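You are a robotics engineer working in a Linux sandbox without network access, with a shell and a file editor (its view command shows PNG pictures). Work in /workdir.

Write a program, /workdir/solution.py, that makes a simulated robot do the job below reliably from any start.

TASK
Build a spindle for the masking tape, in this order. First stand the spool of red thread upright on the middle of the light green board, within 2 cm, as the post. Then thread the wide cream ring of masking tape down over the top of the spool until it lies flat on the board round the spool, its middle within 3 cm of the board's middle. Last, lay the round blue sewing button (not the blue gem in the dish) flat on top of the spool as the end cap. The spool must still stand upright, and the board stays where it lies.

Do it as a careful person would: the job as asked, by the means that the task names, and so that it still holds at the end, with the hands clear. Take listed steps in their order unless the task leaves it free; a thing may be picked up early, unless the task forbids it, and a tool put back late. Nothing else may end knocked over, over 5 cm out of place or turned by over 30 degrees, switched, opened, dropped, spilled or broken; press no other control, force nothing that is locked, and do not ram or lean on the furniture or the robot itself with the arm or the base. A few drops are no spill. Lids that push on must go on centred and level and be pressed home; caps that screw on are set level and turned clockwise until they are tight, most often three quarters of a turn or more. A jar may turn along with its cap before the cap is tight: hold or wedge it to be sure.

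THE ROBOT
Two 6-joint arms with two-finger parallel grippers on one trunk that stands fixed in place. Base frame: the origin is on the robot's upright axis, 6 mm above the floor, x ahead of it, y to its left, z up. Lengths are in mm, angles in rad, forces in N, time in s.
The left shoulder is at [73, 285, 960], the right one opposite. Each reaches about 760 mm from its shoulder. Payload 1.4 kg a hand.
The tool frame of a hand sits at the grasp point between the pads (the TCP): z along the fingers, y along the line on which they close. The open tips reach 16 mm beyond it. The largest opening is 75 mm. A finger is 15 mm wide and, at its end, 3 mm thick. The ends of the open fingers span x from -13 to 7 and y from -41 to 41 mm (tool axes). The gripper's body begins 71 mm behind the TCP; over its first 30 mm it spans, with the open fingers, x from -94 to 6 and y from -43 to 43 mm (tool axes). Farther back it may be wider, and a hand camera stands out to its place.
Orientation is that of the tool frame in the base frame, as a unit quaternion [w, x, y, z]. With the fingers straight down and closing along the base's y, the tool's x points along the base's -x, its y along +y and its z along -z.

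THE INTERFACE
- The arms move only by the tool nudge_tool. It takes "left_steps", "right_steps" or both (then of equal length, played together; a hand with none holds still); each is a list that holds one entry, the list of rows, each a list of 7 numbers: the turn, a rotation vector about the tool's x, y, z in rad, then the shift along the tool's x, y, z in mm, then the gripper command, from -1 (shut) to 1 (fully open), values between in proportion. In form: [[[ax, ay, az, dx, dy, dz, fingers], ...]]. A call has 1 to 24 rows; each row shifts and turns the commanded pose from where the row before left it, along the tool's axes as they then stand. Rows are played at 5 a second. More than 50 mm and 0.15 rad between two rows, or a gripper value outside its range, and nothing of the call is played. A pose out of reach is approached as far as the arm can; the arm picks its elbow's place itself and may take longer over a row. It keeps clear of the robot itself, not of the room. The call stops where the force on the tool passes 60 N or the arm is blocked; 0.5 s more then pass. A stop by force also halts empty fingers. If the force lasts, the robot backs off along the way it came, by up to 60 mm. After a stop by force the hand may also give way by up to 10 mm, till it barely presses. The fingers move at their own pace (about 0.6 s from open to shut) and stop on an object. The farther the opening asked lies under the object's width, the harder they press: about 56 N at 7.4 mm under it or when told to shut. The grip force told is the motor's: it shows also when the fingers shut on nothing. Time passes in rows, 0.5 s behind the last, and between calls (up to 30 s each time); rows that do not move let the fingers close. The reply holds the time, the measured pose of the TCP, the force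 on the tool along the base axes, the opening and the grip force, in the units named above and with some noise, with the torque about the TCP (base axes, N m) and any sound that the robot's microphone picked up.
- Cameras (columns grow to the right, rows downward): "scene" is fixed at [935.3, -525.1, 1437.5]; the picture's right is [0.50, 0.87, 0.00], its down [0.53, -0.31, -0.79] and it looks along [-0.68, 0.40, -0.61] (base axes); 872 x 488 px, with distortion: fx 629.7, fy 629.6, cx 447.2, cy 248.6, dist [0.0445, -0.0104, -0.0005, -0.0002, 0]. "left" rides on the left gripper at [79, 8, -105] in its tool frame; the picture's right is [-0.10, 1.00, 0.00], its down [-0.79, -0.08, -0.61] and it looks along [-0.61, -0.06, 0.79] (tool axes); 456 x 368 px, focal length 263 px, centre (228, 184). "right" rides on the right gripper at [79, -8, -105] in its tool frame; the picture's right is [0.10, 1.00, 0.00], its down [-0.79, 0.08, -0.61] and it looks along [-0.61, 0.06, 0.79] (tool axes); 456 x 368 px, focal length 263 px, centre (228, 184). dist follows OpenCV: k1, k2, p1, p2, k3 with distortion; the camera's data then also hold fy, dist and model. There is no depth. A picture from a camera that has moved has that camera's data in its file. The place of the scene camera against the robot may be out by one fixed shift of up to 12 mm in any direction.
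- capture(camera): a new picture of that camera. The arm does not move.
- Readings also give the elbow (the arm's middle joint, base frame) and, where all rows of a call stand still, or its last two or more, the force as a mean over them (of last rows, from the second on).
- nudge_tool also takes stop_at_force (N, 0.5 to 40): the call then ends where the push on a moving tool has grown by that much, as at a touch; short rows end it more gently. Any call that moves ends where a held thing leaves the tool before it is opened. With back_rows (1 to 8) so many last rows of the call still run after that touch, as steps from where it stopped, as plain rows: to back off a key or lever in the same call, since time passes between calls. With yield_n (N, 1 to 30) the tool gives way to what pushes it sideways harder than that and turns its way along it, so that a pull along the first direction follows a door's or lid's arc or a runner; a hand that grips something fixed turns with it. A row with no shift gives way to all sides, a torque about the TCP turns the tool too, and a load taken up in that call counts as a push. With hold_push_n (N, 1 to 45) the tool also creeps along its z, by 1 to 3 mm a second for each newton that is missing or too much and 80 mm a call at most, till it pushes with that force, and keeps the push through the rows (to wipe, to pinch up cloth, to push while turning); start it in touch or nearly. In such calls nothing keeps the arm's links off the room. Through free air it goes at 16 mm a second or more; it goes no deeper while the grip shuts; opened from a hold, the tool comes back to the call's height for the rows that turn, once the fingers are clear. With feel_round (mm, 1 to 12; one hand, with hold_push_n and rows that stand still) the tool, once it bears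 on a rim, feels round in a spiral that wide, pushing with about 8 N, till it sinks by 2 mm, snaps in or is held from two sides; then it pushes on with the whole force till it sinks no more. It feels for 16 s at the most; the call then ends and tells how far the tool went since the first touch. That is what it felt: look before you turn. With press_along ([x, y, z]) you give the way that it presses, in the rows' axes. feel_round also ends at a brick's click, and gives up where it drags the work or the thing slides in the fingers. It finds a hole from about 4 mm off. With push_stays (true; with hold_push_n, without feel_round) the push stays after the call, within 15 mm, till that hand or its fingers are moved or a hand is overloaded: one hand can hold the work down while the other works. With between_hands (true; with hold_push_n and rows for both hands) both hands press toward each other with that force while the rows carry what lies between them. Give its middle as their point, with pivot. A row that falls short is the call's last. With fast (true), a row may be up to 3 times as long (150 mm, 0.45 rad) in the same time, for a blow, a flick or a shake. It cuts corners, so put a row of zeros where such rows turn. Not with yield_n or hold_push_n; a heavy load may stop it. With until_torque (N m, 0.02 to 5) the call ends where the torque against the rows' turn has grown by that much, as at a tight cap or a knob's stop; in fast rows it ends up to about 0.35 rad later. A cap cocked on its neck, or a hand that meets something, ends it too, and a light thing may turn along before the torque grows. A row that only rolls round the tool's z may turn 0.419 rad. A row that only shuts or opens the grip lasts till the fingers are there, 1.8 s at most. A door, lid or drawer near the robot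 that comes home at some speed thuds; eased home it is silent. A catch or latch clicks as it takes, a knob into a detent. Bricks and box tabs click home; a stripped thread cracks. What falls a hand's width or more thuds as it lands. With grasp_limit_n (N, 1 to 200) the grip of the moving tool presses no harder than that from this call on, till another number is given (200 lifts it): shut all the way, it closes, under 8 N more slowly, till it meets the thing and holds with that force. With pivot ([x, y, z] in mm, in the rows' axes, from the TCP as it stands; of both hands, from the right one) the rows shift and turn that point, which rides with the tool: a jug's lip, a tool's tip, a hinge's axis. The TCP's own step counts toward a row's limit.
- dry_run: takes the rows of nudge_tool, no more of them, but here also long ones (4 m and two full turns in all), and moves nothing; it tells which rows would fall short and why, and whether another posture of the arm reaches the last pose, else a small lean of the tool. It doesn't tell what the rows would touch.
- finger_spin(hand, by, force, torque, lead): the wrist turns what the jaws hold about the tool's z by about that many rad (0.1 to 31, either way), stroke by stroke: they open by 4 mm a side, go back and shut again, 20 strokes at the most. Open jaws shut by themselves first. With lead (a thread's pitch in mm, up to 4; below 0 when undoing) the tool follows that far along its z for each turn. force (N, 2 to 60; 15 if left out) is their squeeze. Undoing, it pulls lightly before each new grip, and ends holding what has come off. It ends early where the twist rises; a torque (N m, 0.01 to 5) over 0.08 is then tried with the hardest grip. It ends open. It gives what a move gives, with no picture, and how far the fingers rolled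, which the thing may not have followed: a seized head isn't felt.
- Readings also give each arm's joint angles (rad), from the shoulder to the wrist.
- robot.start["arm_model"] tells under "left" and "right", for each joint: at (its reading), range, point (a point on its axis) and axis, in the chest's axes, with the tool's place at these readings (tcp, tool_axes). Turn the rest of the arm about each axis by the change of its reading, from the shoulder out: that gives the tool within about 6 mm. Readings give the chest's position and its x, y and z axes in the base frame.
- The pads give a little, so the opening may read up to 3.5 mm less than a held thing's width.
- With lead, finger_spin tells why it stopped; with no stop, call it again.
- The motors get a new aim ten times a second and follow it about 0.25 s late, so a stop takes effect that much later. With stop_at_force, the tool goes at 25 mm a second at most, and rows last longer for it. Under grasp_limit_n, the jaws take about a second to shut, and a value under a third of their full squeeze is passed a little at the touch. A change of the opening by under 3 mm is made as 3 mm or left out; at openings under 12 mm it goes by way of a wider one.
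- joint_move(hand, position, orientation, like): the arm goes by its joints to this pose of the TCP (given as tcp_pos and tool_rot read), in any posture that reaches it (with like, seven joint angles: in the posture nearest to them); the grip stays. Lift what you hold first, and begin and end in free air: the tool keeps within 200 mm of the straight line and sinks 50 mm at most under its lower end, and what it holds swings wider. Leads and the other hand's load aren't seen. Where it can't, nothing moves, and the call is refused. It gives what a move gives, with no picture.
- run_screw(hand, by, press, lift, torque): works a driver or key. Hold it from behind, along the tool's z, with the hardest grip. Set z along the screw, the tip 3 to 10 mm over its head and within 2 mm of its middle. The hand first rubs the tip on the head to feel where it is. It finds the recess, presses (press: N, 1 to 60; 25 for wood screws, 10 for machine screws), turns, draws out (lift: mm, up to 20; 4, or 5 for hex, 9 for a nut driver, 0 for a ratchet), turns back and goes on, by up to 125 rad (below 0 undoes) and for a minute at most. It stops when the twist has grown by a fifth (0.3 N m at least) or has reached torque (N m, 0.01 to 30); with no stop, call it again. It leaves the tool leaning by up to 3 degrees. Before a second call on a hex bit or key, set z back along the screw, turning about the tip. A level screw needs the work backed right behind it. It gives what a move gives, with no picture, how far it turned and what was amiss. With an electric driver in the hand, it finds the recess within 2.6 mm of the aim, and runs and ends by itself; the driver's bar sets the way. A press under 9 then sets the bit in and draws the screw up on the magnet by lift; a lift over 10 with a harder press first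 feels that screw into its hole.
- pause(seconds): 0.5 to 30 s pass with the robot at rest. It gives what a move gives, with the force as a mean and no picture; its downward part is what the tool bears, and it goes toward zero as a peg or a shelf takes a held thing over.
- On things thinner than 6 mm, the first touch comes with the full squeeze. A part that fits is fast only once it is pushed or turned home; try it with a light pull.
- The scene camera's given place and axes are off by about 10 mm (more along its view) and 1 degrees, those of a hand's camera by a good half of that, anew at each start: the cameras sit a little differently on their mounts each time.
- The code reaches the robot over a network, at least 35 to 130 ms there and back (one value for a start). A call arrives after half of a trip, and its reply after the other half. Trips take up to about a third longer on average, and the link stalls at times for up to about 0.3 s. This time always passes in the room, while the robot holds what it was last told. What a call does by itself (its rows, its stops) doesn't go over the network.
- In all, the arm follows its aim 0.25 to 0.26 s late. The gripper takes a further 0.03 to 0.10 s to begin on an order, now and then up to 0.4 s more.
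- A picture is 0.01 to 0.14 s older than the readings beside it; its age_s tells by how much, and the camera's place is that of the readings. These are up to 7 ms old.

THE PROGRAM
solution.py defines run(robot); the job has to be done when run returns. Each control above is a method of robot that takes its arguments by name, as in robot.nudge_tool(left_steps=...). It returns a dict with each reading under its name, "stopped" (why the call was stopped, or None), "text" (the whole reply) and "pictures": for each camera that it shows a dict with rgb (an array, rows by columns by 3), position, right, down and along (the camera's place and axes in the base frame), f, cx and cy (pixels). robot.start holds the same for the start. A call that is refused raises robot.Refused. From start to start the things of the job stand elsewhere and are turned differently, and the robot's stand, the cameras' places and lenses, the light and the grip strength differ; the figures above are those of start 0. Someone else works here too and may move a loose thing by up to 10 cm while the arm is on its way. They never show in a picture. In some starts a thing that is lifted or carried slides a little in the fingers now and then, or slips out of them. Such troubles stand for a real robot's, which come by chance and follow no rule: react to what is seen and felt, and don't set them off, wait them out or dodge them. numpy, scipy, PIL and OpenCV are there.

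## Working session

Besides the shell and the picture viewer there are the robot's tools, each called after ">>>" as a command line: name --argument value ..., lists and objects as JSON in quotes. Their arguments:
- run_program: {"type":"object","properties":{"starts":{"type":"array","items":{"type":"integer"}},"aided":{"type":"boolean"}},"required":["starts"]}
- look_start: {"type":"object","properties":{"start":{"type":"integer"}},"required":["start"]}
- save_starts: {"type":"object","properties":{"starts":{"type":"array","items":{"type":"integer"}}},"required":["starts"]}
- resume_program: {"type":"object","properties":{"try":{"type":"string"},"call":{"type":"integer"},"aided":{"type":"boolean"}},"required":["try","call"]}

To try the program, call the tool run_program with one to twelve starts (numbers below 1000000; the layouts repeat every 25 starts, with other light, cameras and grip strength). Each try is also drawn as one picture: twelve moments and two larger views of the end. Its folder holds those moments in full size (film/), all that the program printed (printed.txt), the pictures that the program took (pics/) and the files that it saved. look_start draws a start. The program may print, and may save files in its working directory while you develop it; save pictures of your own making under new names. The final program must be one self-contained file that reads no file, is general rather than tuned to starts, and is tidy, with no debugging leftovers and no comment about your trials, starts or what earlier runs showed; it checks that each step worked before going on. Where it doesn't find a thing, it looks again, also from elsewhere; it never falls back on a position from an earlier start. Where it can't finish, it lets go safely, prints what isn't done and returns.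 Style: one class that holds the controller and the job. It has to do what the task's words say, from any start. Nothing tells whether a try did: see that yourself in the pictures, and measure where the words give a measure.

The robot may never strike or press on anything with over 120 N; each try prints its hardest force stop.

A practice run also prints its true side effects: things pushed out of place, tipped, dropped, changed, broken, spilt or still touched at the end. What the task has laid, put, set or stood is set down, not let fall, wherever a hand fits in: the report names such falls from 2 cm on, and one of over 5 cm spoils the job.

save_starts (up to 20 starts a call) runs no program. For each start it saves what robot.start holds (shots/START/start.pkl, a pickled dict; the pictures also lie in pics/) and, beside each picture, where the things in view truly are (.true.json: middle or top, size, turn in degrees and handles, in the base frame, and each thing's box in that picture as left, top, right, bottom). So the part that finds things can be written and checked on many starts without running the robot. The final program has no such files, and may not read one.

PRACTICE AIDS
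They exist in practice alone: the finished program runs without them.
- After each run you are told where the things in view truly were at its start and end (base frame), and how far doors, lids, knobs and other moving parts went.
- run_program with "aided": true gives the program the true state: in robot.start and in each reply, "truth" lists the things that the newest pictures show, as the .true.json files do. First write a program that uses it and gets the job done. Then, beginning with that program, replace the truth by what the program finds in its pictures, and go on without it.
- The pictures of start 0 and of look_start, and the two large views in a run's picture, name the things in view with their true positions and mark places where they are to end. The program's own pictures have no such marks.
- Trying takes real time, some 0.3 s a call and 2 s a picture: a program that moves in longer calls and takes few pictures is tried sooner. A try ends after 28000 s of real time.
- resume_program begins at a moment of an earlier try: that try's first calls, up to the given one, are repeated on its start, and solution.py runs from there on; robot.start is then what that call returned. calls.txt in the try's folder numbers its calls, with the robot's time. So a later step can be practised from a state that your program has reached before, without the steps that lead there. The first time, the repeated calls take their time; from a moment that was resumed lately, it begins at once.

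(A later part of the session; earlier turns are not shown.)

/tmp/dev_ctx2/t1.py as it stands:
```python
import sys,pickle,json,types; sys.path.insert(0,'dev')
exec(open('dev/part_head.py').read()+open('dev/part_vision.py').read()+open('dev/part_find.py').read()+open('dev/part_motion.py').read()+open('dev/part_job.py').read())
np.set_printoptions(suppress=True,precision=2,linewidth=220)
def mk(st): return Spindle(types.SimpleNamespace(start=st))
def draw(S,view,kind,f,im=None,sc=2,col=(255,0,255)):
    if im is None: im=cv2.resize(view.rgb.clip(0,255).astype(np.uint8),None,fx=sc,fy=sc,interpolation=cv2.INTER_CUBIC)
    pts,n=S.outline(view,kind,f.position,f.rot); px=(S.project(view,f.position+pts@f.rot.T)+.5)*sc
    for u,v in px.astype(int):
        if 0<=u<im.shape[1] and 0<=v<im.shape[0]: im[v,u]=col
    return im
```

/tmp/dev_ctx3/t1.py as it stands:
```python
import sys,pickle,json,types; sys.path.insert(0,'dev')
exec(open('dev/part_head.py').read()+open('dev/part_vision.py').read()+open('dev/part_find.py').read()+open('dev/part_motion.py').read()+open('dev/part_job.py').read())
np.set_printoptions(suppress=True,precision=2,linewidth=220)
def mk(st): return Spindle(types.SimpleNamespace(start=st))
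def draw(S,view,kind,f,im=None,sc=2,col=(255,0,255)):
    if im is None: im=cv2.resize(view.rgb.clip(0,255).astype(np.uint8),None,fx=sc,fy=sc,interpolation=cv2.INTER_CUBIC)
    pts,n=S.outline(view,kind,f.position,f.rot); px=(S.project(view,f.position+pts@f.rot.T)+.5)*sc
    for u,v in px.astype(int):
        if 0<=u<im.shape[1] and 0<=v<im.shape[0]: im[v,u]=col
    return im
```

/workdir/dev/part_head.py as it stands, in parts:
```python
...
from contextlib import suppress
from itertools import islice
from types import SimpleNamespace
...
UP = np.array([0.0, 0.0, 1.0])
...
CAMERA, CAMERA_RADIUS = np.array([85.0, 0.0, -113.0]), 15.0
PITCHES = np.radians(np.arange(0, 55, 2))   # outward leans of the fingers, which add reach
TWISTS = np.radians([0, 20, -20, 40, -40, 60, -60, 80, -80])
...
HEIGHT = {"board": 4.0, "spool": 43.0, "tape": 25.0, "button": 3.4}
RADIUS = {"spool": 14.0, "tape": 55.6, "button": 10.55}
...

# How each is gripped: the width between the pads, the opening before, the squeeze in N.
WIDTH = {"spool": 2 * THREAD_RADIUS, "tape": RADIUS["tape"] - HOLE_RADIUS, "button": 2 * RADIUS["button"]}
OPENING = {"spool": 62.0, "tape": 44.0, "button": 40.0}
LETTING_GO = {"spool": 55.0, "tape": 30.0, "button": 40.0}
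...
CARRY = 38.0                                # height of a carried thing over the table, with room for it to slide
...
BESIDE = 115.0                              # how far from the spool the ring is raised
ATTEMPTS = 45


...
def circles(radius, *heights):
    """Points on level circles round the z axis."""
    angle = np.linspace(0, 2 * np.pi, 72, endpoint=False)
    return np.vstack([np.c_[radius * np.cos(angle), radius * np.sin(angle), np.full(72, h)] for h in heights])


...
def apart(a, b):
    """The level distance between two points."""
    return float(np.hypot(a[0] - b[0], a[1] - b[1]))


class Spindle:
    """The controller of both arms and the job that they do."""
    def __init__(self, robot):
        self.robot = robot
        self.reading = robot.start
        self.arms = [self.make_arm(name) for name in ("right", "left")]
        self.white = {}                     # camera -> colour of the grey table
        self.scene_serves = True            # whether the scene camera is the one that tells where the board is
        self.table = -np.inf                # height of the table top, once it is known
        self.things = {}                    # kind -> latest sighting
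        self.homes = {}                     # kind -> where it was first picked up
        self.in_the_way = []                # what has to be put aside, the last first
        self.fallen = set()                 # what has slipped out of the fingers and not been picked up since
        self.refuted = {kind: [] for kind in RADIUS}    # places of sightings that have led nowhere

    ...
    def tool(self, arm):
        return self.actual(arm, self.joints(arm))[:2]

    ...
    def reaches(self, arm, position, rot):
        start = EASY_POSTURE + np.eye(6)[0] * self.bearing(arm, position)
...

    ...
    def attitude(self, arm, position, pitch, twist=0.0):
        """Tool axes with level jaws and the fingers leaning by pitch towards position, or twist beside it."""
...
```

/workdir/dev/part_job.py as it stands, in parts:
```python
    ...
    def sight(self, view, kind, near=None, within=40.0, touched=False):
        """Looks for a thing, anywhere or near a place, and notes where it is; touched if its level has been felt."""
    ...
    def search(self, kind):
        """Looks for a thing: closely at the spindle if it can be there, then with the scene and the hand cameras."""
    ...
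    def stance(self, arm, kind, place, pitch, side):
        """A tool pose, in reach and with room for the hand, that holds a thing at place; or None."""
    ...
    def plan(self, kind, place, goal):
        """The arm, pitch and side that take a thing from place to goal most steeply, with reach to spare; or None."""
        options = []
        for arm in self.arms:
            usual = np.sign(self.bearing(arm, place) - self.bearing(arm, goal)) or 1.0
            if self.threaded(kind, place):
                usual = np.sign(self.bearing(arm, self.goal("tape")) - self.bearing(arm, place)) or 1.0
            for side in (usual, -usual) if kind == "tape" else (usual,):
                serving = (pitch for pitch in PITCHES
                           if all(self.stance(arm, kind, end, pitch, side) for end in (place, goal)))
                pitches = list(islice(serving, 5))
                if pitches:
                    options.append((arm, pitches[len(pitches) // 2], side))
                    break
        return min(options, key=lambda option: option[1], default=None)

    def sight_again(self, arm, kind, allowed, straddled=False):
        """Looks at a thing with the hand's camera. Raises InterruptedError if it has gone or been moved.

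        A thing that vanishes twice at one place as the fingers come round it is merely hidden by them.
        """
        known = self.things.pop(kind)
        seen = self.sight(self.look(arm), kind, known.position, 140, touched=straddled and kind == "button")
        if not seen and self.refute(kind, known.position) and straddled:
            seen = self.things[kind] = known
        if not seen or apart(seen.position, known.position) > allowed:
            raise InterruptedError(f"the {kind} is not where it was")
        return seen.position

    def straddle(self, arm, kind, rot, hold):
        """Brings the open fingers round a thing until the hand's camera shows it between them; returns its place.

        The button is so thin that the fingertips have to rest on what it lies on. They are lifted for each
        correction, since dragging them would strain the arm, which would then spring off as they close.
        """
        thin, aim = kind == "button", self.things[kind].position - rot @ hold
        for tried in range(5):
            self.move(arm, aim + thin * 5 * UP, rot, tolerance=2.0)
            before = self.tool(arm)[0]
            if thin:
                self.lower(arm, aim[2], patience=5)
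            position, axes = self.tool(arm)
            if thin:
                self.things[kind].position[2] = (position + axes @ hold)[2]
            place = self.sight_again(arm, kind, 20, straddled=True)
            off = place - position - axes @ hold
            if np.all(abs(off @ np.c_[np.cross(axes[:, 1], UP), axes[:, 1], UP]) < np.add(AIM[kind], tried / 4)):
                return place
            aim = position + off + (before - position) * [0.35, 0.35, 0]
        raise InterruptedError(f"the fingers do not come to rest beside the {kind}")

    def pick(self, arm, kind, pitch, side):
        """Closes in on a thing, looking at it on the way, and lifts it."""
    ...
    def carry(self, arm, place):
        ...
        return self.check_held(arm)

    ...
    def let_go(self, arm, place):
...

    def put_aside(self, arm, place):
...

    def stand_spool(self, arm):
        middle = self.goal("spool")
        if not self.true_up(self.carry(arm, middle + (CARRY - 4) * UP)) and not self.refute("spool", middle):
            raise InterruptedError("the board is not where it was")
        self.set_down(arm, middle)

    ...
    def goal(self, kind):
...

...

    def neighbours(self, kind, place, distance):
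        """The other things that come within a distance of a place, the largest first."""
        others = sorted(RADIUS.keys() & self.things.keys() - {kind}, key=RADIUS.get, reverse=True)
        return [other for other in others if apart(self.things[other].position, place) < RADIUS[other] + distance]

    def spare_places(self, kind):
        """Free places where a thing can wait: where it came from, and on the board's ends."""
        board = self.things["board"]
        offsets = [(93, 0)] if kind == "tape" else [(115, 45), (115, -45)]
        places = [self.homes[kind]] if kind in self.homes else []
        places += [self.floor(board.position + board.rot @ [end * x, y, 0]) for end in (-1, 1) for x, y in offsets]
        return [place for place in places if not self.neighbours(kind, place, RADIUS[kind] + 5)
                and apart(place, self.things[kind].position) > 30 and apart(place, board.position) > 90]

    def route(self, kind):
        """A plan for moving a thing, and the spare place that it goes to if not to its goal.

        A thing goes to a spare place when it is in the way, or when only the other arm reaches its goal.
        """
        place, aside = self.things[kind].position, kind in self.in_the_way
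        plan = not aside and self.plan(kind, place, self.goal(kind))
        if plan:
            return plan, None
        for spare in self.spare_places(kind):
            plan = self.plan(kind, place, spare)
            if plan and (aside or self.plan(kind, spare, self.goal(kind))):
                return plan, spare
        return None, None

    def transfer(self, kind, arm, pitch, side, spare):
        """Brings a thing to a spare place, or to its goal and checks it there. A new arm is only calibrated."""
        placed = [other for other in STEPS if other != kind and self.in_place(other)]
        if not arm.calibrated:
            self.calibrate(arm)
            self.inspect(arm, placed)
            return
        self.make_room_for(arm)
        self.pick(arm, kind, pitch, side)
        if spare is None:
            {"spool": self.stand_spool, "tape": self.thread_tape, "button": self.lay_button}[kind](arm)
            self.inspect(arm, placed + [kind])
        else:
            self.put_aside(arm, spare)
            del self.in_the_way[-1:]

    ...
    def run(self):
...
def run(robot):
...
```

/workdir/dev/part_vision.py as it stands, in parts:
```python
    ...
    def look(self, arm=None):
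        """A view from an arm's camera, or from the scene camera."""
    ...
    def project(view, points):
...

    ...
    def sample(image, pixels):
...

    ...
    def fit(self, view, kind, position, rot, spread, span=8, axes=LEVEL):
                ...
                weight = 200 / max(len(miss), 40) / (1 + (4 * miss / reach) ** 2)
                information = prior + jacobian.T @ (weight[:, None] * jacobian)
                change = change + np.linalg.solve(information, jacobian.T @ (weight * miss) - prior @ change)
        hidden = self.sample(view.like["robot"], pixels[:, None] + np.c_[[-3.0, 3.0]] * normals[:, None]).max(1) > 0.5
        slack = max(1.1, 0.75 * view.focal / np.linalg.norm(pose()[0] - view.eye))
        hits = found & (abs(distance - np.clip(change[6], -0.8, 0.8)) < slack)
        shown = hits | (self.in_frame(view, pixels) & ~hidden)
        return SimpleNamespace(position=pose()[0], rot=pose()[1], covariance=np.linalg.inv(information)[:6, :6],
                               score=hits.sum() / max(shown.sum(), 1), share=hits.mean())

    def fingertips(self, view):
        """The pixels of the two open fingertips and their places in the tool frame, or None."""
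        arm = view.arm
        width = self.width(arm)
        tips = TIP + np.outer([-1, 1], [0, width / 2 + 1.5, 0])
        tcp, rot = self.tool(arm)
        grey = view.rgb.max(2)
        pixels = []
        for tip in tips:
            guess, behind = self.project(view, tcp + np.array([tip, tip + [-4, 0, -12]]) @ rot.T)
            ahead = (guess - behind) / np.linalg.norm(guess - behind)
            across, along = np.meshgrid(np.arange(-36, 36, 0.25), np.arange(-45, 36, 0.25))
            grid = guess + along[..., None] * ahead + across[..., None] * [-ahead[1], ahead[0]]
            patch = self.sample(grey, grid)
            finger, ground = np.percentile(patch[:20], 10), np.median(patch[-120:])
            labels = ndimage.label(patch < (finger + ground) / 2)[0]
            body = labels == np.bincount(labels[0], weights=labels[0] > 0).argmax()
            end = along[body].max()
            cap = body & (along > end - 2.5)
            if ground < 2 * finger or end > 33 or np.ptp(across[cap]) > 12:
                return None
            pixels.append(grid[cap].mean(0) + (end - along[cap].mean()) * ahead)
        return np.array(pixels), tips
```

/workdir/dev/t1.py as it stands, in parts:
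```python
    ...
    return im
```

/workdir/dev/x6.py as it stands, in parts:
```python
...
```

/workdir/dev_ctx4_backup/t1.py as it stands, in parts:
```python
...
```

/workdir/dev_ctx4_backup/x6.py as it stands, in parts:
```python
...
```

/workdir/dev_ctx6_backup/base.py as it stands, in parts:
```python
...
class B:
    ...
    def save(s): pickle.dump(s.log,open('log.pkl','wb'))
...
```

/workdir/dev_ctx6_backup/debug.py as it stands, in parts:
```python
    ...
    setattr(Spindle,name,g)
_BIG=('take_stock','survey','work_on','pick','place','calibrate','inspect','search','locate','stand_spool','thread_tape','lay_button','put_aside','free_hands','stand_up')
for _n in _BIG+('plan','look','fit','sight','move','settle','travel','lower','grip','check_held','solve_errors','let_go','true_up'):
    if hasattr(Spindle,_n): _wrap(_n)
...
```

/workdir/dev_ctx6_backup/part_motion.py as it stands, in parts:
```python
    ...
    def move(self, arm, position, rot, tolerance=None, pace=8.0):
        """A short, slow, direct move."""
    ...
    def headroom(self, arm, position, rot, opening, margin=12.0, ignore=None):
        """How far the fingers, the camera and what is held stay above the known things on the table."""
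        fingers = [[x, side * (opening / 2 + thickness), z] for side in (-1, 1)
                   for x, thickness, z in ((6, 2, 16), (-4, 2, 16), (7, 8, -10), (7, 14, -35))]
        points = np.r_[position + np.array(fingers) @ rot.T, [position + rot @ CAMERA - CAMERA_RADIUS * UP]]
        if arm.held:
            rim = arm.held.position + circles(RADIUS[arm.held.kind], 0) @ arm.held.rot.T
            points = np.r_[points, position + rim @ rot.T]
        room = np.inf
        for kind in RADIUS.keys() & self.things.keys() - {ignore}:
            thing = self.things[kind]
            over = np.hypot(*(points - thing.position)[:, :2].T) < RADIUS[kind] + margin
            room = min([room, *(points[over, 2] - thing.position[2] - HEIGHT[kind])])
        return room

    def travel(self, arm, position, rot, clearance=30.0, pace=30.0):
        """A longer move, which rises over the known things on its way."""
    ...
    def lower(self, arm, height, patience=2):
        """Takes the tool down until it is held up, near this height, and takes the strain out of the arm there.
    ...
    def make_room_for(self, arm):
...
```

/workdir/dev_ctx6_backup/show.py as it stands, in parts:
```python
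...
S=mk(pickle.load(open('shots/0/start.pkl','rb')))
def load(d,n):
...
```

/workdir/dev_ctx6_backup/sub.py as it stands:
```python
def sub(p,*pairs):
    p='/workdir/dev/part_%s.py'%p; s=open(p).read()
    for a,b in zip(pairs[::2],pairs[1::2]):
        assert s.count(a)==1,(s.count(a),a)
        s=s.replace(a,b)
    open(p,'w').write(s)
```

```bash
cd /workdir && cat > dev/w7.py <<'EOF'
import os,re
__n=__name__; __name__="x"; exec(open("/workdir/dev/show.py").read()); __name__=__n
from multiprocessing import Pool
def one(d):
    try: V=[v for v in pickle.load(open(d+'/views.pkl','rb')) if v['n']>0]
    except Exception: return []
    tilt={}
    for l in open(d+'/trace.txt',errors='ignore'):
        m=re.search(r'#(\d+) look -> .*button\[[^\]]*\] t(\d+)',l)
        if m: tilt[int(m[1])]=int(m[2])
    out=[]
    for v in V:
        fs=[f for k,f in v.get('fits',[]) if k=='button' and f and f.score>.6]
        if not v['arm'] or not fs or v['n'] not in tilt: continue
        f=max(fs,key=lambda f:f.share); dist=np.linalg.norm(f.position-v['eye'])
        if dist>215: continue
        _,view=load(d,v['n'])
        c=S.project(view,f.position).astype(int)-40; c=np.maximum(c,0)
        out.append(dict(d=d,n=v['n'],tilt=tilt[v['n']],held=bool(v['held']),dist=dist,f=f,h=f.position[2]-v['table'],view=SimpleNamespace(eye=view.eye,rot=view.rot,focal=view.focal,centre=view.centre-c,rgb=view.rgb[c[1]:c[1]+80,c[0]:c[0]+80].copy())))
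    return out
if __name__=='__main__':
    D=[d for p in sys.argv[2:] for d in sorted(glob.glob('runs/'+p+'_start*')) if os.path.isdir(d)]
    with Pool(2) as p: R=sum(p.map(one,D),[])
    pickle.dump(R,open(sys.argv[1],'wb')); print(len(R),sum(r['tilt']>90 for r in R))
EOF
time OMP_NUM_THREADS=1 python3 dev/w7.py /tmp/face.pkl '01[6789]' '02[6-9]' '03[01]'
cat > dev/w8.py <<'EOF'
exec(open('/workdir/dev/t1.py').read())
from PIL import Image
R=pickle.load(open('/tmp/face.pkl','rb'))
def top(r):
    x,y=np.meshgrid(np.arange(-12,12,.25),np.arange(-12,12,.25)); f=r['f']
    return Spindle.sample(r['view'].rgb,Spindle.project(r['view'],f.position+np.dstack([x,y,0*x+3.0])@f.rot.T))
rng=np.random.default_rng(0)
A=[r for r in R if r['tilt']<90]; B=[r for r in R if r['tilt']>90]
sel=[A[i] for i in rng.choice(len(A),16*6,replace=False)]+B[:32]
T=[(top(r)*170/np.median(top(r)[30:66,30:66,2])).clip(0,255).astype(np.uint8) for r in sel]
while len(T)%16: T.append(T[0]*0)
Image.fromarray(np.vstack([np.hstack(T[i:i+16]) for i in range(0,len(T),16)])).save('/tmp/m.png')
EOF
python3 dev/w8.py
```

```text
963 66
real	0m14.856s
user	0m26.543s
sys	0m0.780s
```

View /tmp/m.png

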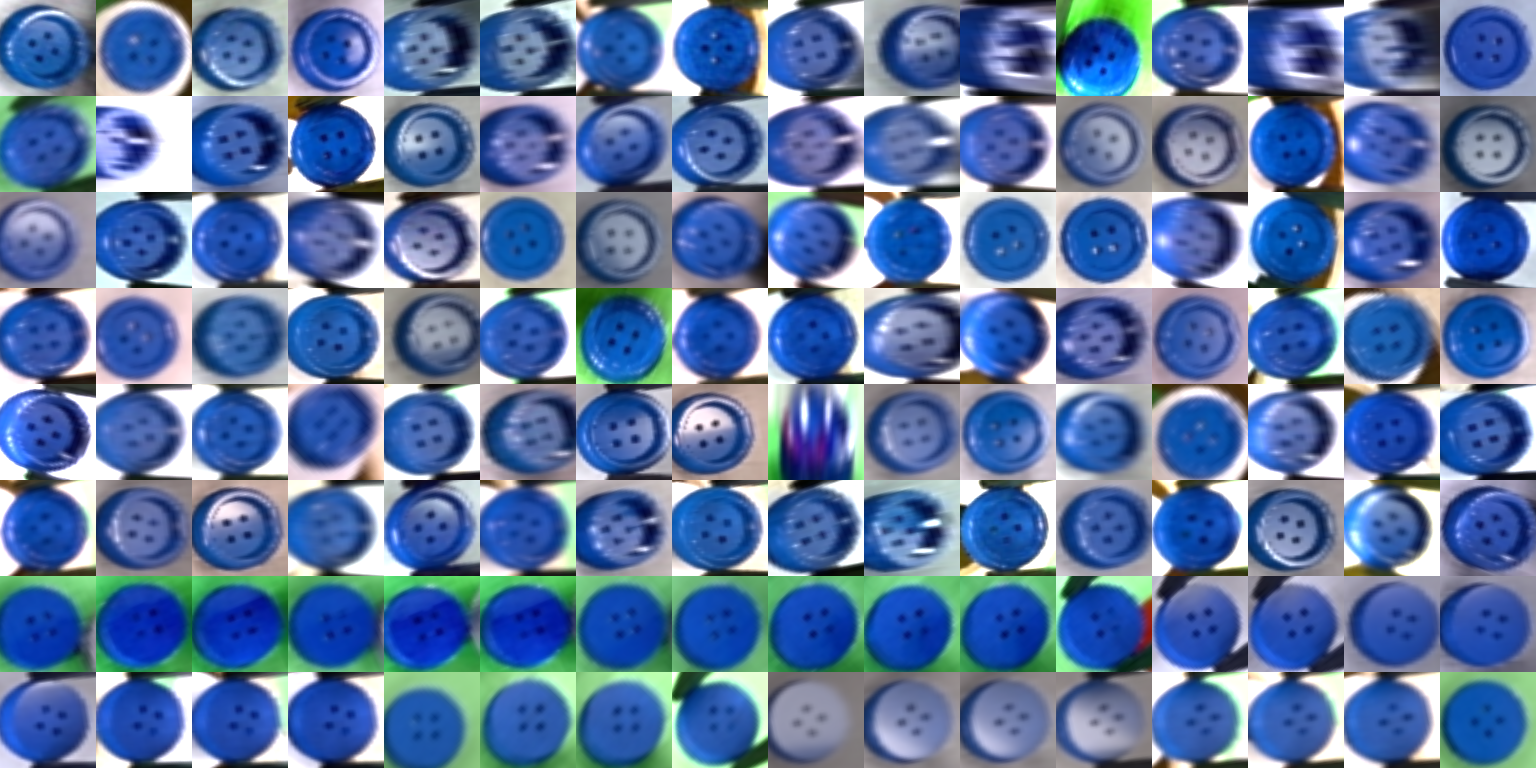

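```bash
cd /workdir && cat > dev/w9.py <<'EOF'
exec(open('/workdir/dev/t1.py').read())
R=pickle.load(open('/tmp/face.pkl','rb'))
def elev(r):
    e=(r['view'].eye-r['f'].position)@r['f'].rot; return np.degrees(np.arcsin(e[2]/np.linalg.norm(e)))
R=[r for r in R if r['dist']<165 and r['f'].score>.75 and elev(r)>15 and r['h']<45]
print(len(R),sum(r['tilt']>90 for r in R))
def polar(r,radii,z=3.2):
    f=r['f']; pts=np.array([circles(x,z) for x in radii])
    return np.log(Spindle.sample(r['view'].rgb,Spindle.project(r['view'],f.position+pts@f.rot.T)).sum(2)+10)
def m1(r,radii,pc=None):
    p=polar(r,radii); d=np.diff(p,2,axis=0); d=ndimage.uniform_filter1d(d,7,1,mode='wrap')
    return np.percentile(d.max(0),pc)
def m2(r,radii,pc):
    p=ndimage.uniform_filter1d(polar(r,radii),7,1,mode='wrap')
    dip=np.minimum(np.maximum.accumulate(p),np.maximum.accumulate(p[::-1])[::-1])-p
    return dip.max(0).mean()
def m3(r,radii,pc):
    p=ndimage.uniform_filter1d(polar(r,radii),5,1,mode='wrap'); return np.percentile(abs(np.diff(p,2,axis=0)).mean(0),pc)
y=np.array([r['tilt']>90 for r in R])
for m in (m1,m2,m3):
  for radii in ([5.5,6.5,7.5,8.5],[6,7,8,9],[5,6,7,8],[5.5,6.2,6.9,7.6,8.3]):
    for pc in ((30,50,75) if m is not m2 else (0,)):
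        v=np.array([m(r,radii,pc) for r in R])*100
        th=np.percentile(v[y],90)
        print(m.__name__,radii,pc,'up',np.percentile(v[~y],[0,2,10,50]),'down',np.percentile(v[y],[10,50,90,100]),'FP %.3f'%(v[~y]<th).mean())
EOF
python3 dev/w9.py
```

```text
416 36
m1 [5.5, 6.5, 7.5, 8.5] 30 up [-13.81  -4.87  -0.23   7.93] down [-1.14 -0.35  0.74 14.63] FP 0.126
m1 [5.5, 6.5, 7.5, 8.5] 50 up [-0.56  3.18  8.19 22.84] down [-0.27  0.64  1.94 22.94] FP 0.018
m1 [5.5, 6.5, 7.5, 8.5] 75 up [ 4.81 11.4  17.47 43.02] down [ 0.38  1.83  5.68 39.85] FP 0.003
m1 [6, 7, 8, 9] 30 up [-11.74  -5.22  -1.25   8.08] down [-1.23 -0.18  3.15 18.97] FP 0.226
m1 [6, 7, 8, 9] 50 up [-1.33  3.19  9.96 25.21] down [-0.17  1.06  7.42 30.17] FP 0.063
m1 [6, 7, 8, 9] 75 up [ 6.04 10.84 19.   47.49] down [ 0.99  5.   17.17 44.88] FP 0.074
m1 [5, 6, 7, 8] 30 up [-19.64 -12.07  -3.4    5.55] down [-1.34 -0.43  0.39  5.8 ] FP 0.187
m1 [5, 6, 7, 8] 50 up [-8.35 -3.35  4.58 20.58] down [-0.25  0.17  1.25 10.72] FP 0.053
m1 [5, 6, 7, 8] 75 up [ 0.07  8.1  16.2  40.81] down [ 0.43  1.13  3.57 24.17] FP 0.011
m1 [5.5, 6.2, 6.9, 7.6, 8.3] 30 up [-2.03 -0.41  1.98  6.56] down [-0.19  0.12  0.79  8.05] FP 0.053
m1 [5.5, 6.2, 6.9, 7.6, 8.3] 50 up [ 1.58  3.87  7.07 17.61] down [ 0.12  0.55  1.44 12.36] FP 0.000
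m1 [5.5, 6.2, 6.9, 7.6, 8.3] 75 up [ 2.98  6.77 12.97 30.29] down [ 0.43  1.33  3.43 22.55] FP 0.003
m2 [5.5, 6.5, 7.5, 8.5] 0 up [ 0.    1.41  3.84 12.23] down [0.01 0.19 0.69 3.34] FP 0.011
m2 [6, 7, 8, 9] 0 up [ 0.    0.84  2.93 12.34] down [0.07 0.69 1.98 4.28] FP 0.082
m2 [5, 6, 7, 8] 0 up [0.   0.26 2.4  8.38] down [0.01 0.09 0.42 2.5 ] FP 0.024
m2 [5.5, 6.2, 6.9, 7.6, 8.3] 0 up [ 0.04  1.47  3.66 12.07] down [0.02 0.14 0.56 3.33] FP 0.008
m3 [5.5, 6.5, 7.5, 8.5] 30 up [2.48 3.83 5.53 9.38] down [0.78 1.21 2.53 9.74] FP 0.005
m3 [5.5, 6.5, 7.5, 8.5] 50 up [ 3.42  6.18  8.66 20.2 ] down [ 1.29  1.78  3.55 13.2 ] FP 0.003
m3 [5.5, 6.5, 7.5, 8.5] 75 up [ 5.46  9.01 13.66 33.82] down [ 1.92  2.8   5.06 24.18] FP 0.000
m3 [6, 7, 8, 9] 30 up [ 2.59  4.46  5.84 11.77] down [ 1.15  2.04  3.91 12.56] FP 0.016
m3 [6, 7, 8, 9] 50 up [ 4.25  6.86  9.45 21.33] down [ 1.81  2.86  5.62 25.66] FP 0.008
m3 [6, 7, 8, 9] 75 up [ 6.27  9.73 14.57 33.86] down [ 2.91  4.93 10.14 33.4 ] FP 0.024
m3 [5, 6, 7, 8] 30 up [1.91 3.38 5.12 8.8 ] down [0.69 1.11 2.73 4.79] FP 0.005
m3 [5, 6, 7, 8] 50 up [ 3.57  5.87  9.5  20.1 ] down [1.06 1.57 3.87 6.74] FP 0.005
m3 [5, 6, 7, 8] 75 up [ 5.19  8.56 14.62 32.4 ] down [ 1.63  2.37  6.02 14.19] FP 0.003
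m3 [5.5, 6.2, 6.9, 7.6, 8.3] 30 up [1.5  2.21 3.29 5.82] down [0.47 0.71 1.59 4.67] FP 0.008
m3 [5.5, 6.2, 6.9, 7.6, 8.3] 50 up [ 1.87  3.28  5.53 12.2 ] down [0.67 0.95 2.11 6.48] FP 0.003
m3 [5.5, 6.2, 6.9, 7.6, 8.3] 75 up [ 3.22  5.05  8.56 19.24] down [ 0.98  1.45  3.48 11.42] FP 0.003
```

```bash
cd /workdir && cat > dev/w10.py <<'EOF'
exec(open('/workdir/dev/w9.py').read().split('for m in')[0])
def m4(r,radii=[5.5,6.5,7.5,8.5]):
    return np.median(abs(np.diff(polar(r,radii,3.4),2,axis=0)).mean(0))
for name,f in (('m3',lambda r:m3(r,[5.5,6.5,7.5,8.5],50)),('m4',m4)):
    v=np.array([f(r) for r in R])*100
    print(name)
    for i in list(np.where(y)[0][np.argsort(-v[y])][:7])+list(np.where(~y)[0][np.argsort(v[~y])][:9]):
        r=R[i]; print('  ',r['d'][5:],r['n'],'t',r['tilt'],'held',r['held'],'el %.0f s %.2f/%.2f v %.1f'%(elev(r),r['f'].score,r['f'].share,v[i]))
EOF
python3 dev/w10.py
```

```text
416 36
m3
   030_start4008 148 t 179 held True el 37 s 0.97/0.94 v 13.2
   031_start1033 303 t 180 held True el 39 s 0.96/0.85 v 6.3
   018_start76 323 t 180 held False el 44 s 1.00/0.96 v 4.1
   028_start2010 148 t 180 held True el 53 s 1.00/0.80 v 3.6
   031_start1033 298 t 180 held False el 39 s 1.00/1.00 v 3.5
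   031_start1033 301 t 180 held True el 39 s 1.00/0.60 v 3.4
   030_start4008 145 t 180 held False el 36 s 0.98/0.97 v 2.7
   018_start75 175 t 0 held False el 49 s 1.00/1.00 v 3.4
   018_start75 345 t 0 held False el 50 s 1.00/1.00 v 4.7
   017_start54 191 t 0 held False el 53 s 1.00/1.00 v 5.2
   030_start500034 127 t 0 held False el 22 s 0.99/0.99 v 5.2
   018_start75 167 t 0 held False el 51 s 1.00/1.00 v 5.3
   030_start500034 144 t 0 held False el 19 s 0.94/0.94 v 5.8
   027_start2004 126 t 0 held False el 53 s 1.00/1.00 v 6.1
   030_start500034 137 t 0 held False el 20 s 0.94/0.94 v 6.1
   018_start75 348 t 1 held True el 51 s 1.00/0.86 v 6.2
m4
   030_start4008 148 t 179 held True el 37 s 0.97/0.94 v 15.4
   031_start1033 303 t 180 held True el 39 s 0.96/0.85 v 7.7
   018_start76 323 t 180 held False el 44 s 1.00/0.96 v 5.7
   031_start1033 298 t 180 held False el 39 s 1.00/1.00 v 5.2
   031_start1033 301 t 180 held True el 39 s 1.00/0.60 v 4.8
   028_start2010 148 t 180 held True el 53 s 1.00/0.80 v 4.1
   030_start4008 135 t 180 held False el 37 s 1.00/1.00 v 3.8
   018_start75 175 t 0 held False el 49 s 1.00/1.00 v 4.5
   018_start75 345 t 0 held False el 50 s 1.00/1.00 v 5.3
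   017_start54 191 t 0 held False el 53 s 1.00/1.00 v 5.6
   018_start75 167 t 0 held False el 51 s 1.00/1.00 v 6.0
   031_start4013 160 t 1 held True el 55 s 1.00/0.75 v 6.2
   030_start500034 127 t 0 held False el 22 s 0.99/0.99 v 6.3
   019_start104 117 t 0 held False el 52 s 1.00/1.00 v 6.7
   031_start4013 155 t 0 held False el 52 s 1.00/1.00 v 6.8
   027_start2008 97 t 0 held False el 36 s 1.00/0.74 v 6.9
```

```bash
cd /workdir && python3 dev/x6.py 030_start4008:148:button 031_start1033:303:button 018_start76:323:button 031_start1033:298:button 018_start75:175:button 017_start54:191:button 030_start500034:127:button 018_start75:348:button >/dev/null
```

```text
(no output)
```

View /tmp/m.png

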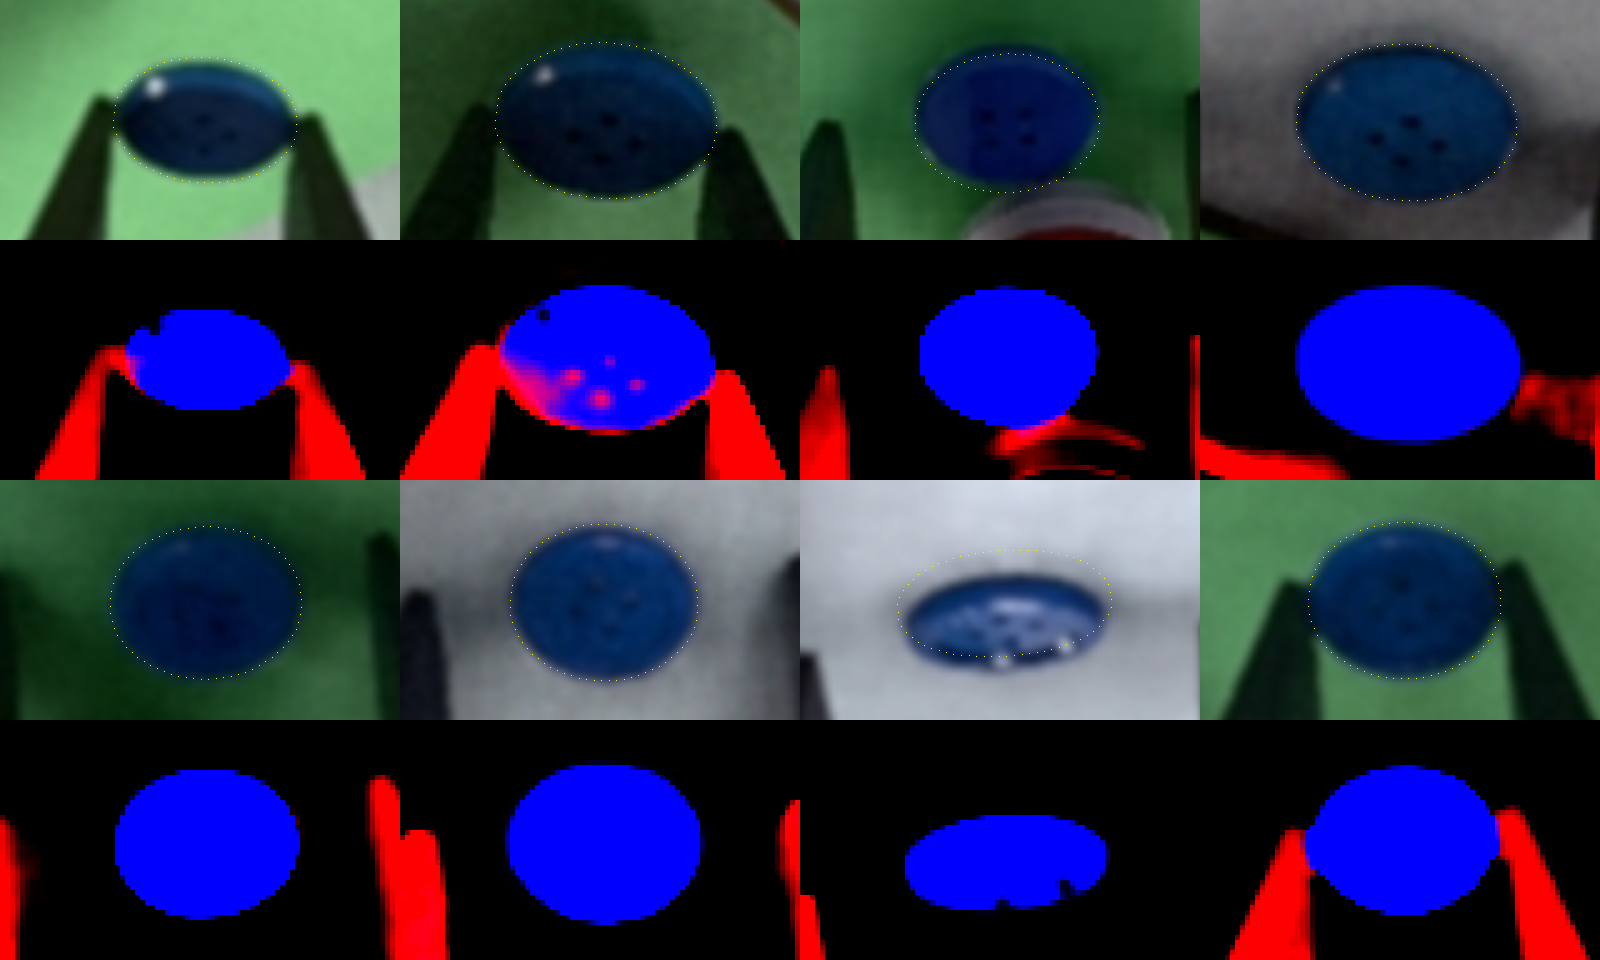

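```bash
cd /workdir && cat > dev/w10.py <<'EOF'
src=open('/workdir/dev/w9.py').read().split('for m in')[0]
for cond in ("165<r['dist']<215","r['dist']<165 and not r['held']"):
  exec(src.replace("r['dist']<165",cond))
  def m5(r,radii,z,lim,sm,agg):
    e=(r['view'].eye-r['f'].position)@r['f'].rot; e=e[:2]/np.hypot(*e[:2])
    sel=circles(1,0)[:,:2]@e<lim
    p=ndimage.uniform_filter1d(polar(r,radii,z),sm,1,mode='wrap'); return agg(abs(np.diff(p,2,axis=0)).mean(0)[sel])
  for radii in ([5.5,6.5,7.5,8.5],[5,6,7,8]):
   for z in (3.0,3.4):
    for lim in (2,.5):
     for agg in (np.median,np.mean):
        v=np.array([m5(r,radii,z,lim,5,agg) for r in R])*100
        print(radii,z,lim,agg.__name__,'up',np.percentile(v[~y],[0,2,10,50]),'down',np.percentile(v[y],[10,50,90,100]))
EOF
python3 dev/w10.py
```

```text
153 12
[5.5, 6.5, 7.5, 8.5] 3.0 2 median up [ 1.96  4.03  6.41 12.62] down [0.92 2.46 5.83 6.05]
[5.5, 6.5, 7.5, 8.5] 3.0 2 mean up [ 3.6   4.92  7.44 13.6 ] down [0.97 3.6  6.53 7.43]
[5.5, 6.5, 7.5, 8.5] 3.0 0.5 median up [ 1.91  4.11  7.56 14.01] down [ 0.85  1.93  8.11 11.05]
[5.5, 6.5, 7.5, 8.5] 3.0 0.5 mean up [ 3.73  6.39  8.7  15.2 ] down [0.97 3.07 8.47 9.99]
[5.5, 6.5, 7.5, 8.5] 3.4 2 median up [ 2.72  4.22  6.29 12.5 ] down [0.83 3.02 5.45 6.79]
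[5.5, 6.5, 7.5, 8.5] 3.4 2 mean up [ 3.47  5.25  7.44 13.17] down [0.99 4.08 6.84 9.94]
[5.5, 6.5, 7.5, 8.5] 3.4 0.5 median up [ 2.97  4.41  6.95 13.93] down [ 1.06  1.89 11.42 13.01]
[5.5, 6.5, 7.5, 8.5] 3.4 0.5 mean up [ 3.45  6.46  8.48 15.08] down [ 1.14  3.31  8.83 13.39]
[5, 6, 7, 8] 3.0 2 median up [ 2.33  4.15  6.84 12.25] down [0.72 2.61 4.43 5.98]
[5, 6, 7, 8] 3.0 2 mean up [ 4.06  4.77  7.96 13.04] down [0.94 3.16 5.85 6.57]
[5, 6, 7, 8] 3.0 0.5 median up [ 2.23  5.11  7.32 14.13] down [0.71 1.49 7.73 9.88]
[5, 6, 7, 8] 3.0 0.5 mean up [ 4.5   6.1   8.39 15.25] down [1.05 2.07 6.68 8.25]
[5, 6, 7, 8] 3.4 2 median up [ 2.14  4.15  6.65 11.92] down [0.72 2.38 5.65 6.3 ]
[5, 6, 7, 8] 3.4 2 mean up [ 3.66  4.89  7.47 12.84] down [0.86 2.86 7.05 7.39]
[5, 6, 7, 8] 3.4 0.5 median up [ 2.07  4.77  7.09 13.82] down [ 0.65  1.62  8.21 10.72]
[5, 6, 7, 8] 3.4 0.5 mean up [ 3.46  5.77  8.51 15.21] down [0.91 2.38 8.19 8.53]
265 20
[5.5, 6.5, 7.5, 8.5] 3.0 2 median up [ 3.18  6.13  9.18 19.67] down [1.38 1.8  2.83 3.93]
[5.5, 6.5, 7.5, 8.5] 3.0 2 mean up [ 3.99  7.42 10.55 23.52] down [1.61 2.   3.2  4.49]
[5.5, 6.5, 7.5, 8.5] 3.0 0.5 median up [ 3.75  6.18 11.33 27.82] down [1.27 2.26 3.13 4.67]
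[5.5, 6.5, 7.5, 8.5] 3.0 0.5 mean up [ 4.56  8.41 12.46 29.21] down [1.4  2.29 3.7  5.32]
[5.5, 6.5, 7.5, 8.5] 3.4 2 median up [ 3.51  5.96  8.72 19.32] down [1.26 1.71 3.21 5.03]
[5.5, 6.5, 7.5, 8.5] 3.4 2 mean up [ 4.12  7.51 10.67 22.5 ] down [1.41 1.95 3.8  5.53]
[5.5, 6.5, 7.5, 8.5] 3.4 0.5 median up [ 3.98  7.31 11.59 27.7 ] down [1.57 2.36 3.89 5.59]
[5.5, 6.5, 7.5, 8.5] 3.4 0.5 mean up [ 4.67  8.74 12.92 29.33] down [1.69 2.49 4.64 6.27]
[5, 6, 7, 8] 3.0 2 median up [ 3.75  5.7   9.65 19.17] down [0.97 1.51 2.64 3.97]
[5, 6, 7, 8] 3.0 2 mean up [ 4.89  7.37 10.32 21.5 ] down [1.53 1.79 3.13 4.48]
[5, 6, 7, 8] 3.0 0.5 median up [ 4.14  6.31 12.04 25.44] down [1.19 1.75 3.25 3.97]
[5, 6, 7, 8] 3.0 0.5 mean up [ 4.72  8.66 12.34 26.86] down [1.72 2.1  3.72 4.82]
[5, 6, 7, 8] 3.4 2 median up [ 3.54  5.83  9.22 21.44] down [0.87 1.71 2.56 4.55]
[5, 6, 7, 8] 3.4 2 mean up [ 4.86  7.24 10.93 22.75] down [1.13 1.86 3.18 5.18]
[5, 6, 7, 8] 3.4 0.5 median up [ 3.36  7.41 11.94 29.42] down [1.13 2.04 2.84 5.21]
[5, 6, 7, 8] 3.4 0.5 mean up [ 5.38  8.81 13.06 30.21] down [1.28 2.3  3.53 5.99]
```

```bash
cd /workdir && cp -r dev dev_ctx7_noflip && cat dev/build.sh dev/hack6.py && python3 - <<'EOF'
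exec(open('dev/sub.py').read())
sub('head','''PITCHES = np''','''BODY = np.array([[-94.0, y, -71.0] for y in (-43, 0, 43)])      # its edge on the side away from the camera
PITCHES = np''',
'''
# How each is gripped''','''SMOOTH = 0.05                               # the button's back shows less relief than this, its front more

# How each is gripped''',
'''ATTEMPTS = 45
''','''FLAT_PITCH, BACK_PITCH = 0.78, -0.76        # from the one lean to the other, the hand stands the button on its edge
ATTEMPTS, TURNINGS = 45, 6
''',
'''        self.refuted = {''','''        self.first_relief = None            # of the face that the button showed at first
        self.upside_down = False            # whether the button shows its other face now
        self.turnings = 0                   # attempts to turn it back
        self.refuted = {''')
sub('vision','''    def fingertips(self, view):''','''    def relief(self, view, place):
        """How uneven the button at a place looks where its front has a groove."""
        pixels = self.project(view, place + np.array([circles(radius, 3.0) for radius in (5, 6, 7, 8)]))
        shades = ndimage.uniform_filter1d(np.log(self.sample(view.rgb, pixels).sum(2) + 10), 5, mode="wrap")
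        return abs(np.diff(shades, 2, axis=0)).mean()

    def fingertips(self, view):''',
'score=hits.sum() / max(shown.sum(), 1), share=hits.mean())','score=hits.sum() / max(shown.sum(), 1), share=hits.mean())')
sub('motion','''"""How far the fingers, the camera and what''','''"""How far the hand, its camera and what''',
'position + np.array(fingers) @ rot.T, [','position + np.r_[fingers, BODY] @ rot.T, [')
sub('job','''        known = self.things.pop(kind)
        seen = self.sight(self.look(arm), kind, known.position, 140, touched=straddled and kind == "button")
''','''        known, view = self.things.pop(kind), self.look(arm)
        seen = self.sight(view, kind, known.position, 140, touched=straddled and kind == "button")
        if seen and straddled and kind == "button":
            self.check_face(view, seen)
''',
'''    def straddle(self''','''    def check_face(self, view, button):
        """Notes, if a view shows it well, whether the button has turned over. Raises InterruptedError at a change."""
        if button.share < 0.75 or view.eye[2] - button.position[2] < 40:
            return
        relief = self.relief(view, button.position)
        self.first_relief = self.first_relief or relief
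        less, more = sorted((relief, self.first_relief))
        if self.upside_down != (less < SMOOTH < more and 2 * less < more):
            self.upside_down = not self.upside_down
            raise InterruptedError("the button has turned over")

    def straddle(self''',
'''                serving = (pitch for pitch in PITCHES
                           if all(self.stance(arm, kind, end, pitch, side) for end in (place, goal)))
                pitches = list(islice(serving, 5))
                if pitches:
                    options.append((arm, pitches[len(pitches) // 2], side))
                    break
        return min(options, key=lambda option: option[1], default=None)
''','''                serving = (pitch for pitch in PITCHES
                           if all(self.stance(arm, kind, end, pitch, side) for end in (place, goal)))
                pitches = list(islice(serving, None if self.to_be_turned(kind) else 5))
                if pitches:
                    pitch = pitches[-1] if self.to_be_turned(kind) and pitches[-1] > FLAT_PITCH else pitches[:3][-1]
                    options.append((pitches[0], (arm, pitch, side)))
                    break
        return min(options, key=lambda option: option[0])[1] if options else None
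'''.replace('pitches[:3][-1]','pitches[min(len(pitches), 5) // 2]'),
'''    def stand_spool(self''','''    def turn_over(self, arm, spare):
        """Stands the held button on its edge, rolls it past upright and lets it settle on its other face."""
        middle = arm.held.position + arm.held.rot[:, 2] * HEIGHT["button"] / 2
        for place, twist in product(self.spare_places("button")[::-1], (-2.0, 2.0)):
            rot = self.attitude(arm, place, BACK_PITCH, twist)
            position = place + RADIUS["button"] * UP - rot @ middle
            if (all(self.reaches(arm, position + height * UP, rot) for height in (0, CARRY))
                    and self.headroom(arm, position, rot, LETTING_GO["button"], margin=30) > 10):
                break
        else:
            return self.put_aside(arm, spare)
        self.carry(arm, place + CARRY * UP)
        self.travel(arm, position + CARRY * UP, rot, clearance=16)
        self.move(arm, position + 8 * UP, rot, tolerance=3)
        self.lower(arm, position[2])
        back = -rot[:, 2] * [1, 1, 0]
        self.look()
        self.move(arm, self.tool(arm)[0] + 10 * back - 3 * UP, rot, pace=3)
        self.look()
        self.let_go(arm, place + 20 * back)
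        self.look()
        self.upside_down = False

    def stand_spool(self''',
'''    def neighbours(self''','''    def to_be_turned(self, kind):
        return kind == "button" and self.upside_down and self.turnings < TURNINGS

    def neighbours(self''',
'''        return [place for place in places if not self.neighbours(kind, place, RADIUS[kind] + 5)
                and apart(place, self.things[kind].position) > 30 and apart(place, board.position) > 90]
''','''        return [place for place in places
                if not self.neighbours(kind, place, RADIUS[kind] + 5) and apart(place, board.position) > 90]
''',
'''        A thing goes to a spare place when it is in the way, or when only the other arm reaches its goal.
        """
        place, aside = self.things[kind].position, kind in self.in_the_way
''','''        A thing goes to a spare place when it is in the way or upside down, or when only the other arm reaches its goal.
        """
        place, aside = self.things[kind].position, kind in self.in_the_way or self.to_be_turned(kind)
''','''            plan = self.plan(kind, place, spare)
''','''            plan = apart(place, spare) > 30 and self.plan(kind, place, spare)
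''',
'''        self.make_room_for(arm)
        self.pick(arm, kind, pitch, side)
''','''        turning = self.to_be_turned(kind)
        self.turnings += turning
        self.make_room_for(arm)
        self.pick(arm, kind, pitch, side)
''','''            self.put_aside(arm, spare)
            del''','''            (self.turn_over if turning and pitch > FLAT_PITCH else self.put_aside)(arm, spare)
            del''')
sub('head','import islice','import islice, product')
EOF
sed -i "s/'free_hands','stand_up')/'free_hands','turn_over')/; s/'let_go','true_up')/'let_go','true_up','relief')/" dev/debug.py
```

```text
#!/bin/bash
cd /workdir/dev
cat part_head.py part_vision.py part_find.py part_motion.py part_job.py > ../solution.py
[ "$1" = final ] || cat debug.py $1 >> ../solution.py
python -c "import ast;ast.parse(open('../solution.py').read())"

def HACK(robot):
    S=Spindle(robot)
    b=[t for t in robot.start['truth'] if t['name']==_NAME['board']][0]['centre']
    lay=int(np.argmin([np.hypot(b[0]-x,b[1]-y) for x,y in [(415,-32),(491,-23),(474,-9),(582,36),(450,51),(442,-9),(597,115),(557,-24),(514,-8),(567,23),(460,37),(468,46),(460,-8),(431,89),(551,56)]]))
    kind,off={0:('button',(0,26,16)),1:('button',(-26,0,16)),2:('button',(0,50,14)),3:('button',(5,25,16)),4:('button',(0,78,12)),5:('button',(0,13,16)),
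      7:('tape',(0,-30,68)),8:('tape',(0,-45,68)),10:('tape',(0,-60,68)),11:('tape',(0,-20,68)),12:('spool',(0,-80,34)),13:('spool',(0,-150,34))}[lay]
    name={'button':'lay_button','tape':'thread_tape','spool':'stand_spool'}[kind]
    def bad(arm):
        delattr(S,name)
        S.carry(arm,S.goal(kind)+off); S.move(arm,*S.carrying(arm,S.goal(kind)+off),tolerance=2)
        print('dropping',kind,off); arm.held=None; S.fallen.add(kind); S.set_opening(arm,WIDTH[kind]+12); S.grip(arm,10)
        raise InterruptedError('hack drop')
    setattr(S,name,bad)
    S.run()
```

```bash
cd /workdir && cat > dev/hack7.py <<'EOF'

def HACK(robot):
    S=Spindle(robot)
    def first(view,button):
        if S.first_relief is None:
            Spindle.check_face(S,view,button)
            if S.first_relief: S.upside_down=True; raise InterruptedError('hack: turn it')
    def turn_over(arm,spare):
        if 'check_face' in vars(S): del S.check_face
        Spindle.turn_over(S,arm,spare)
        print('turned ->',[t['tilt'] for t in _TR[0] if t['name']=='button'])
    S.check_face=first; S.turn_over=turn_over
    S.run()
EOF
dev/build.sh hack7.py
```

```text
(no output)
```

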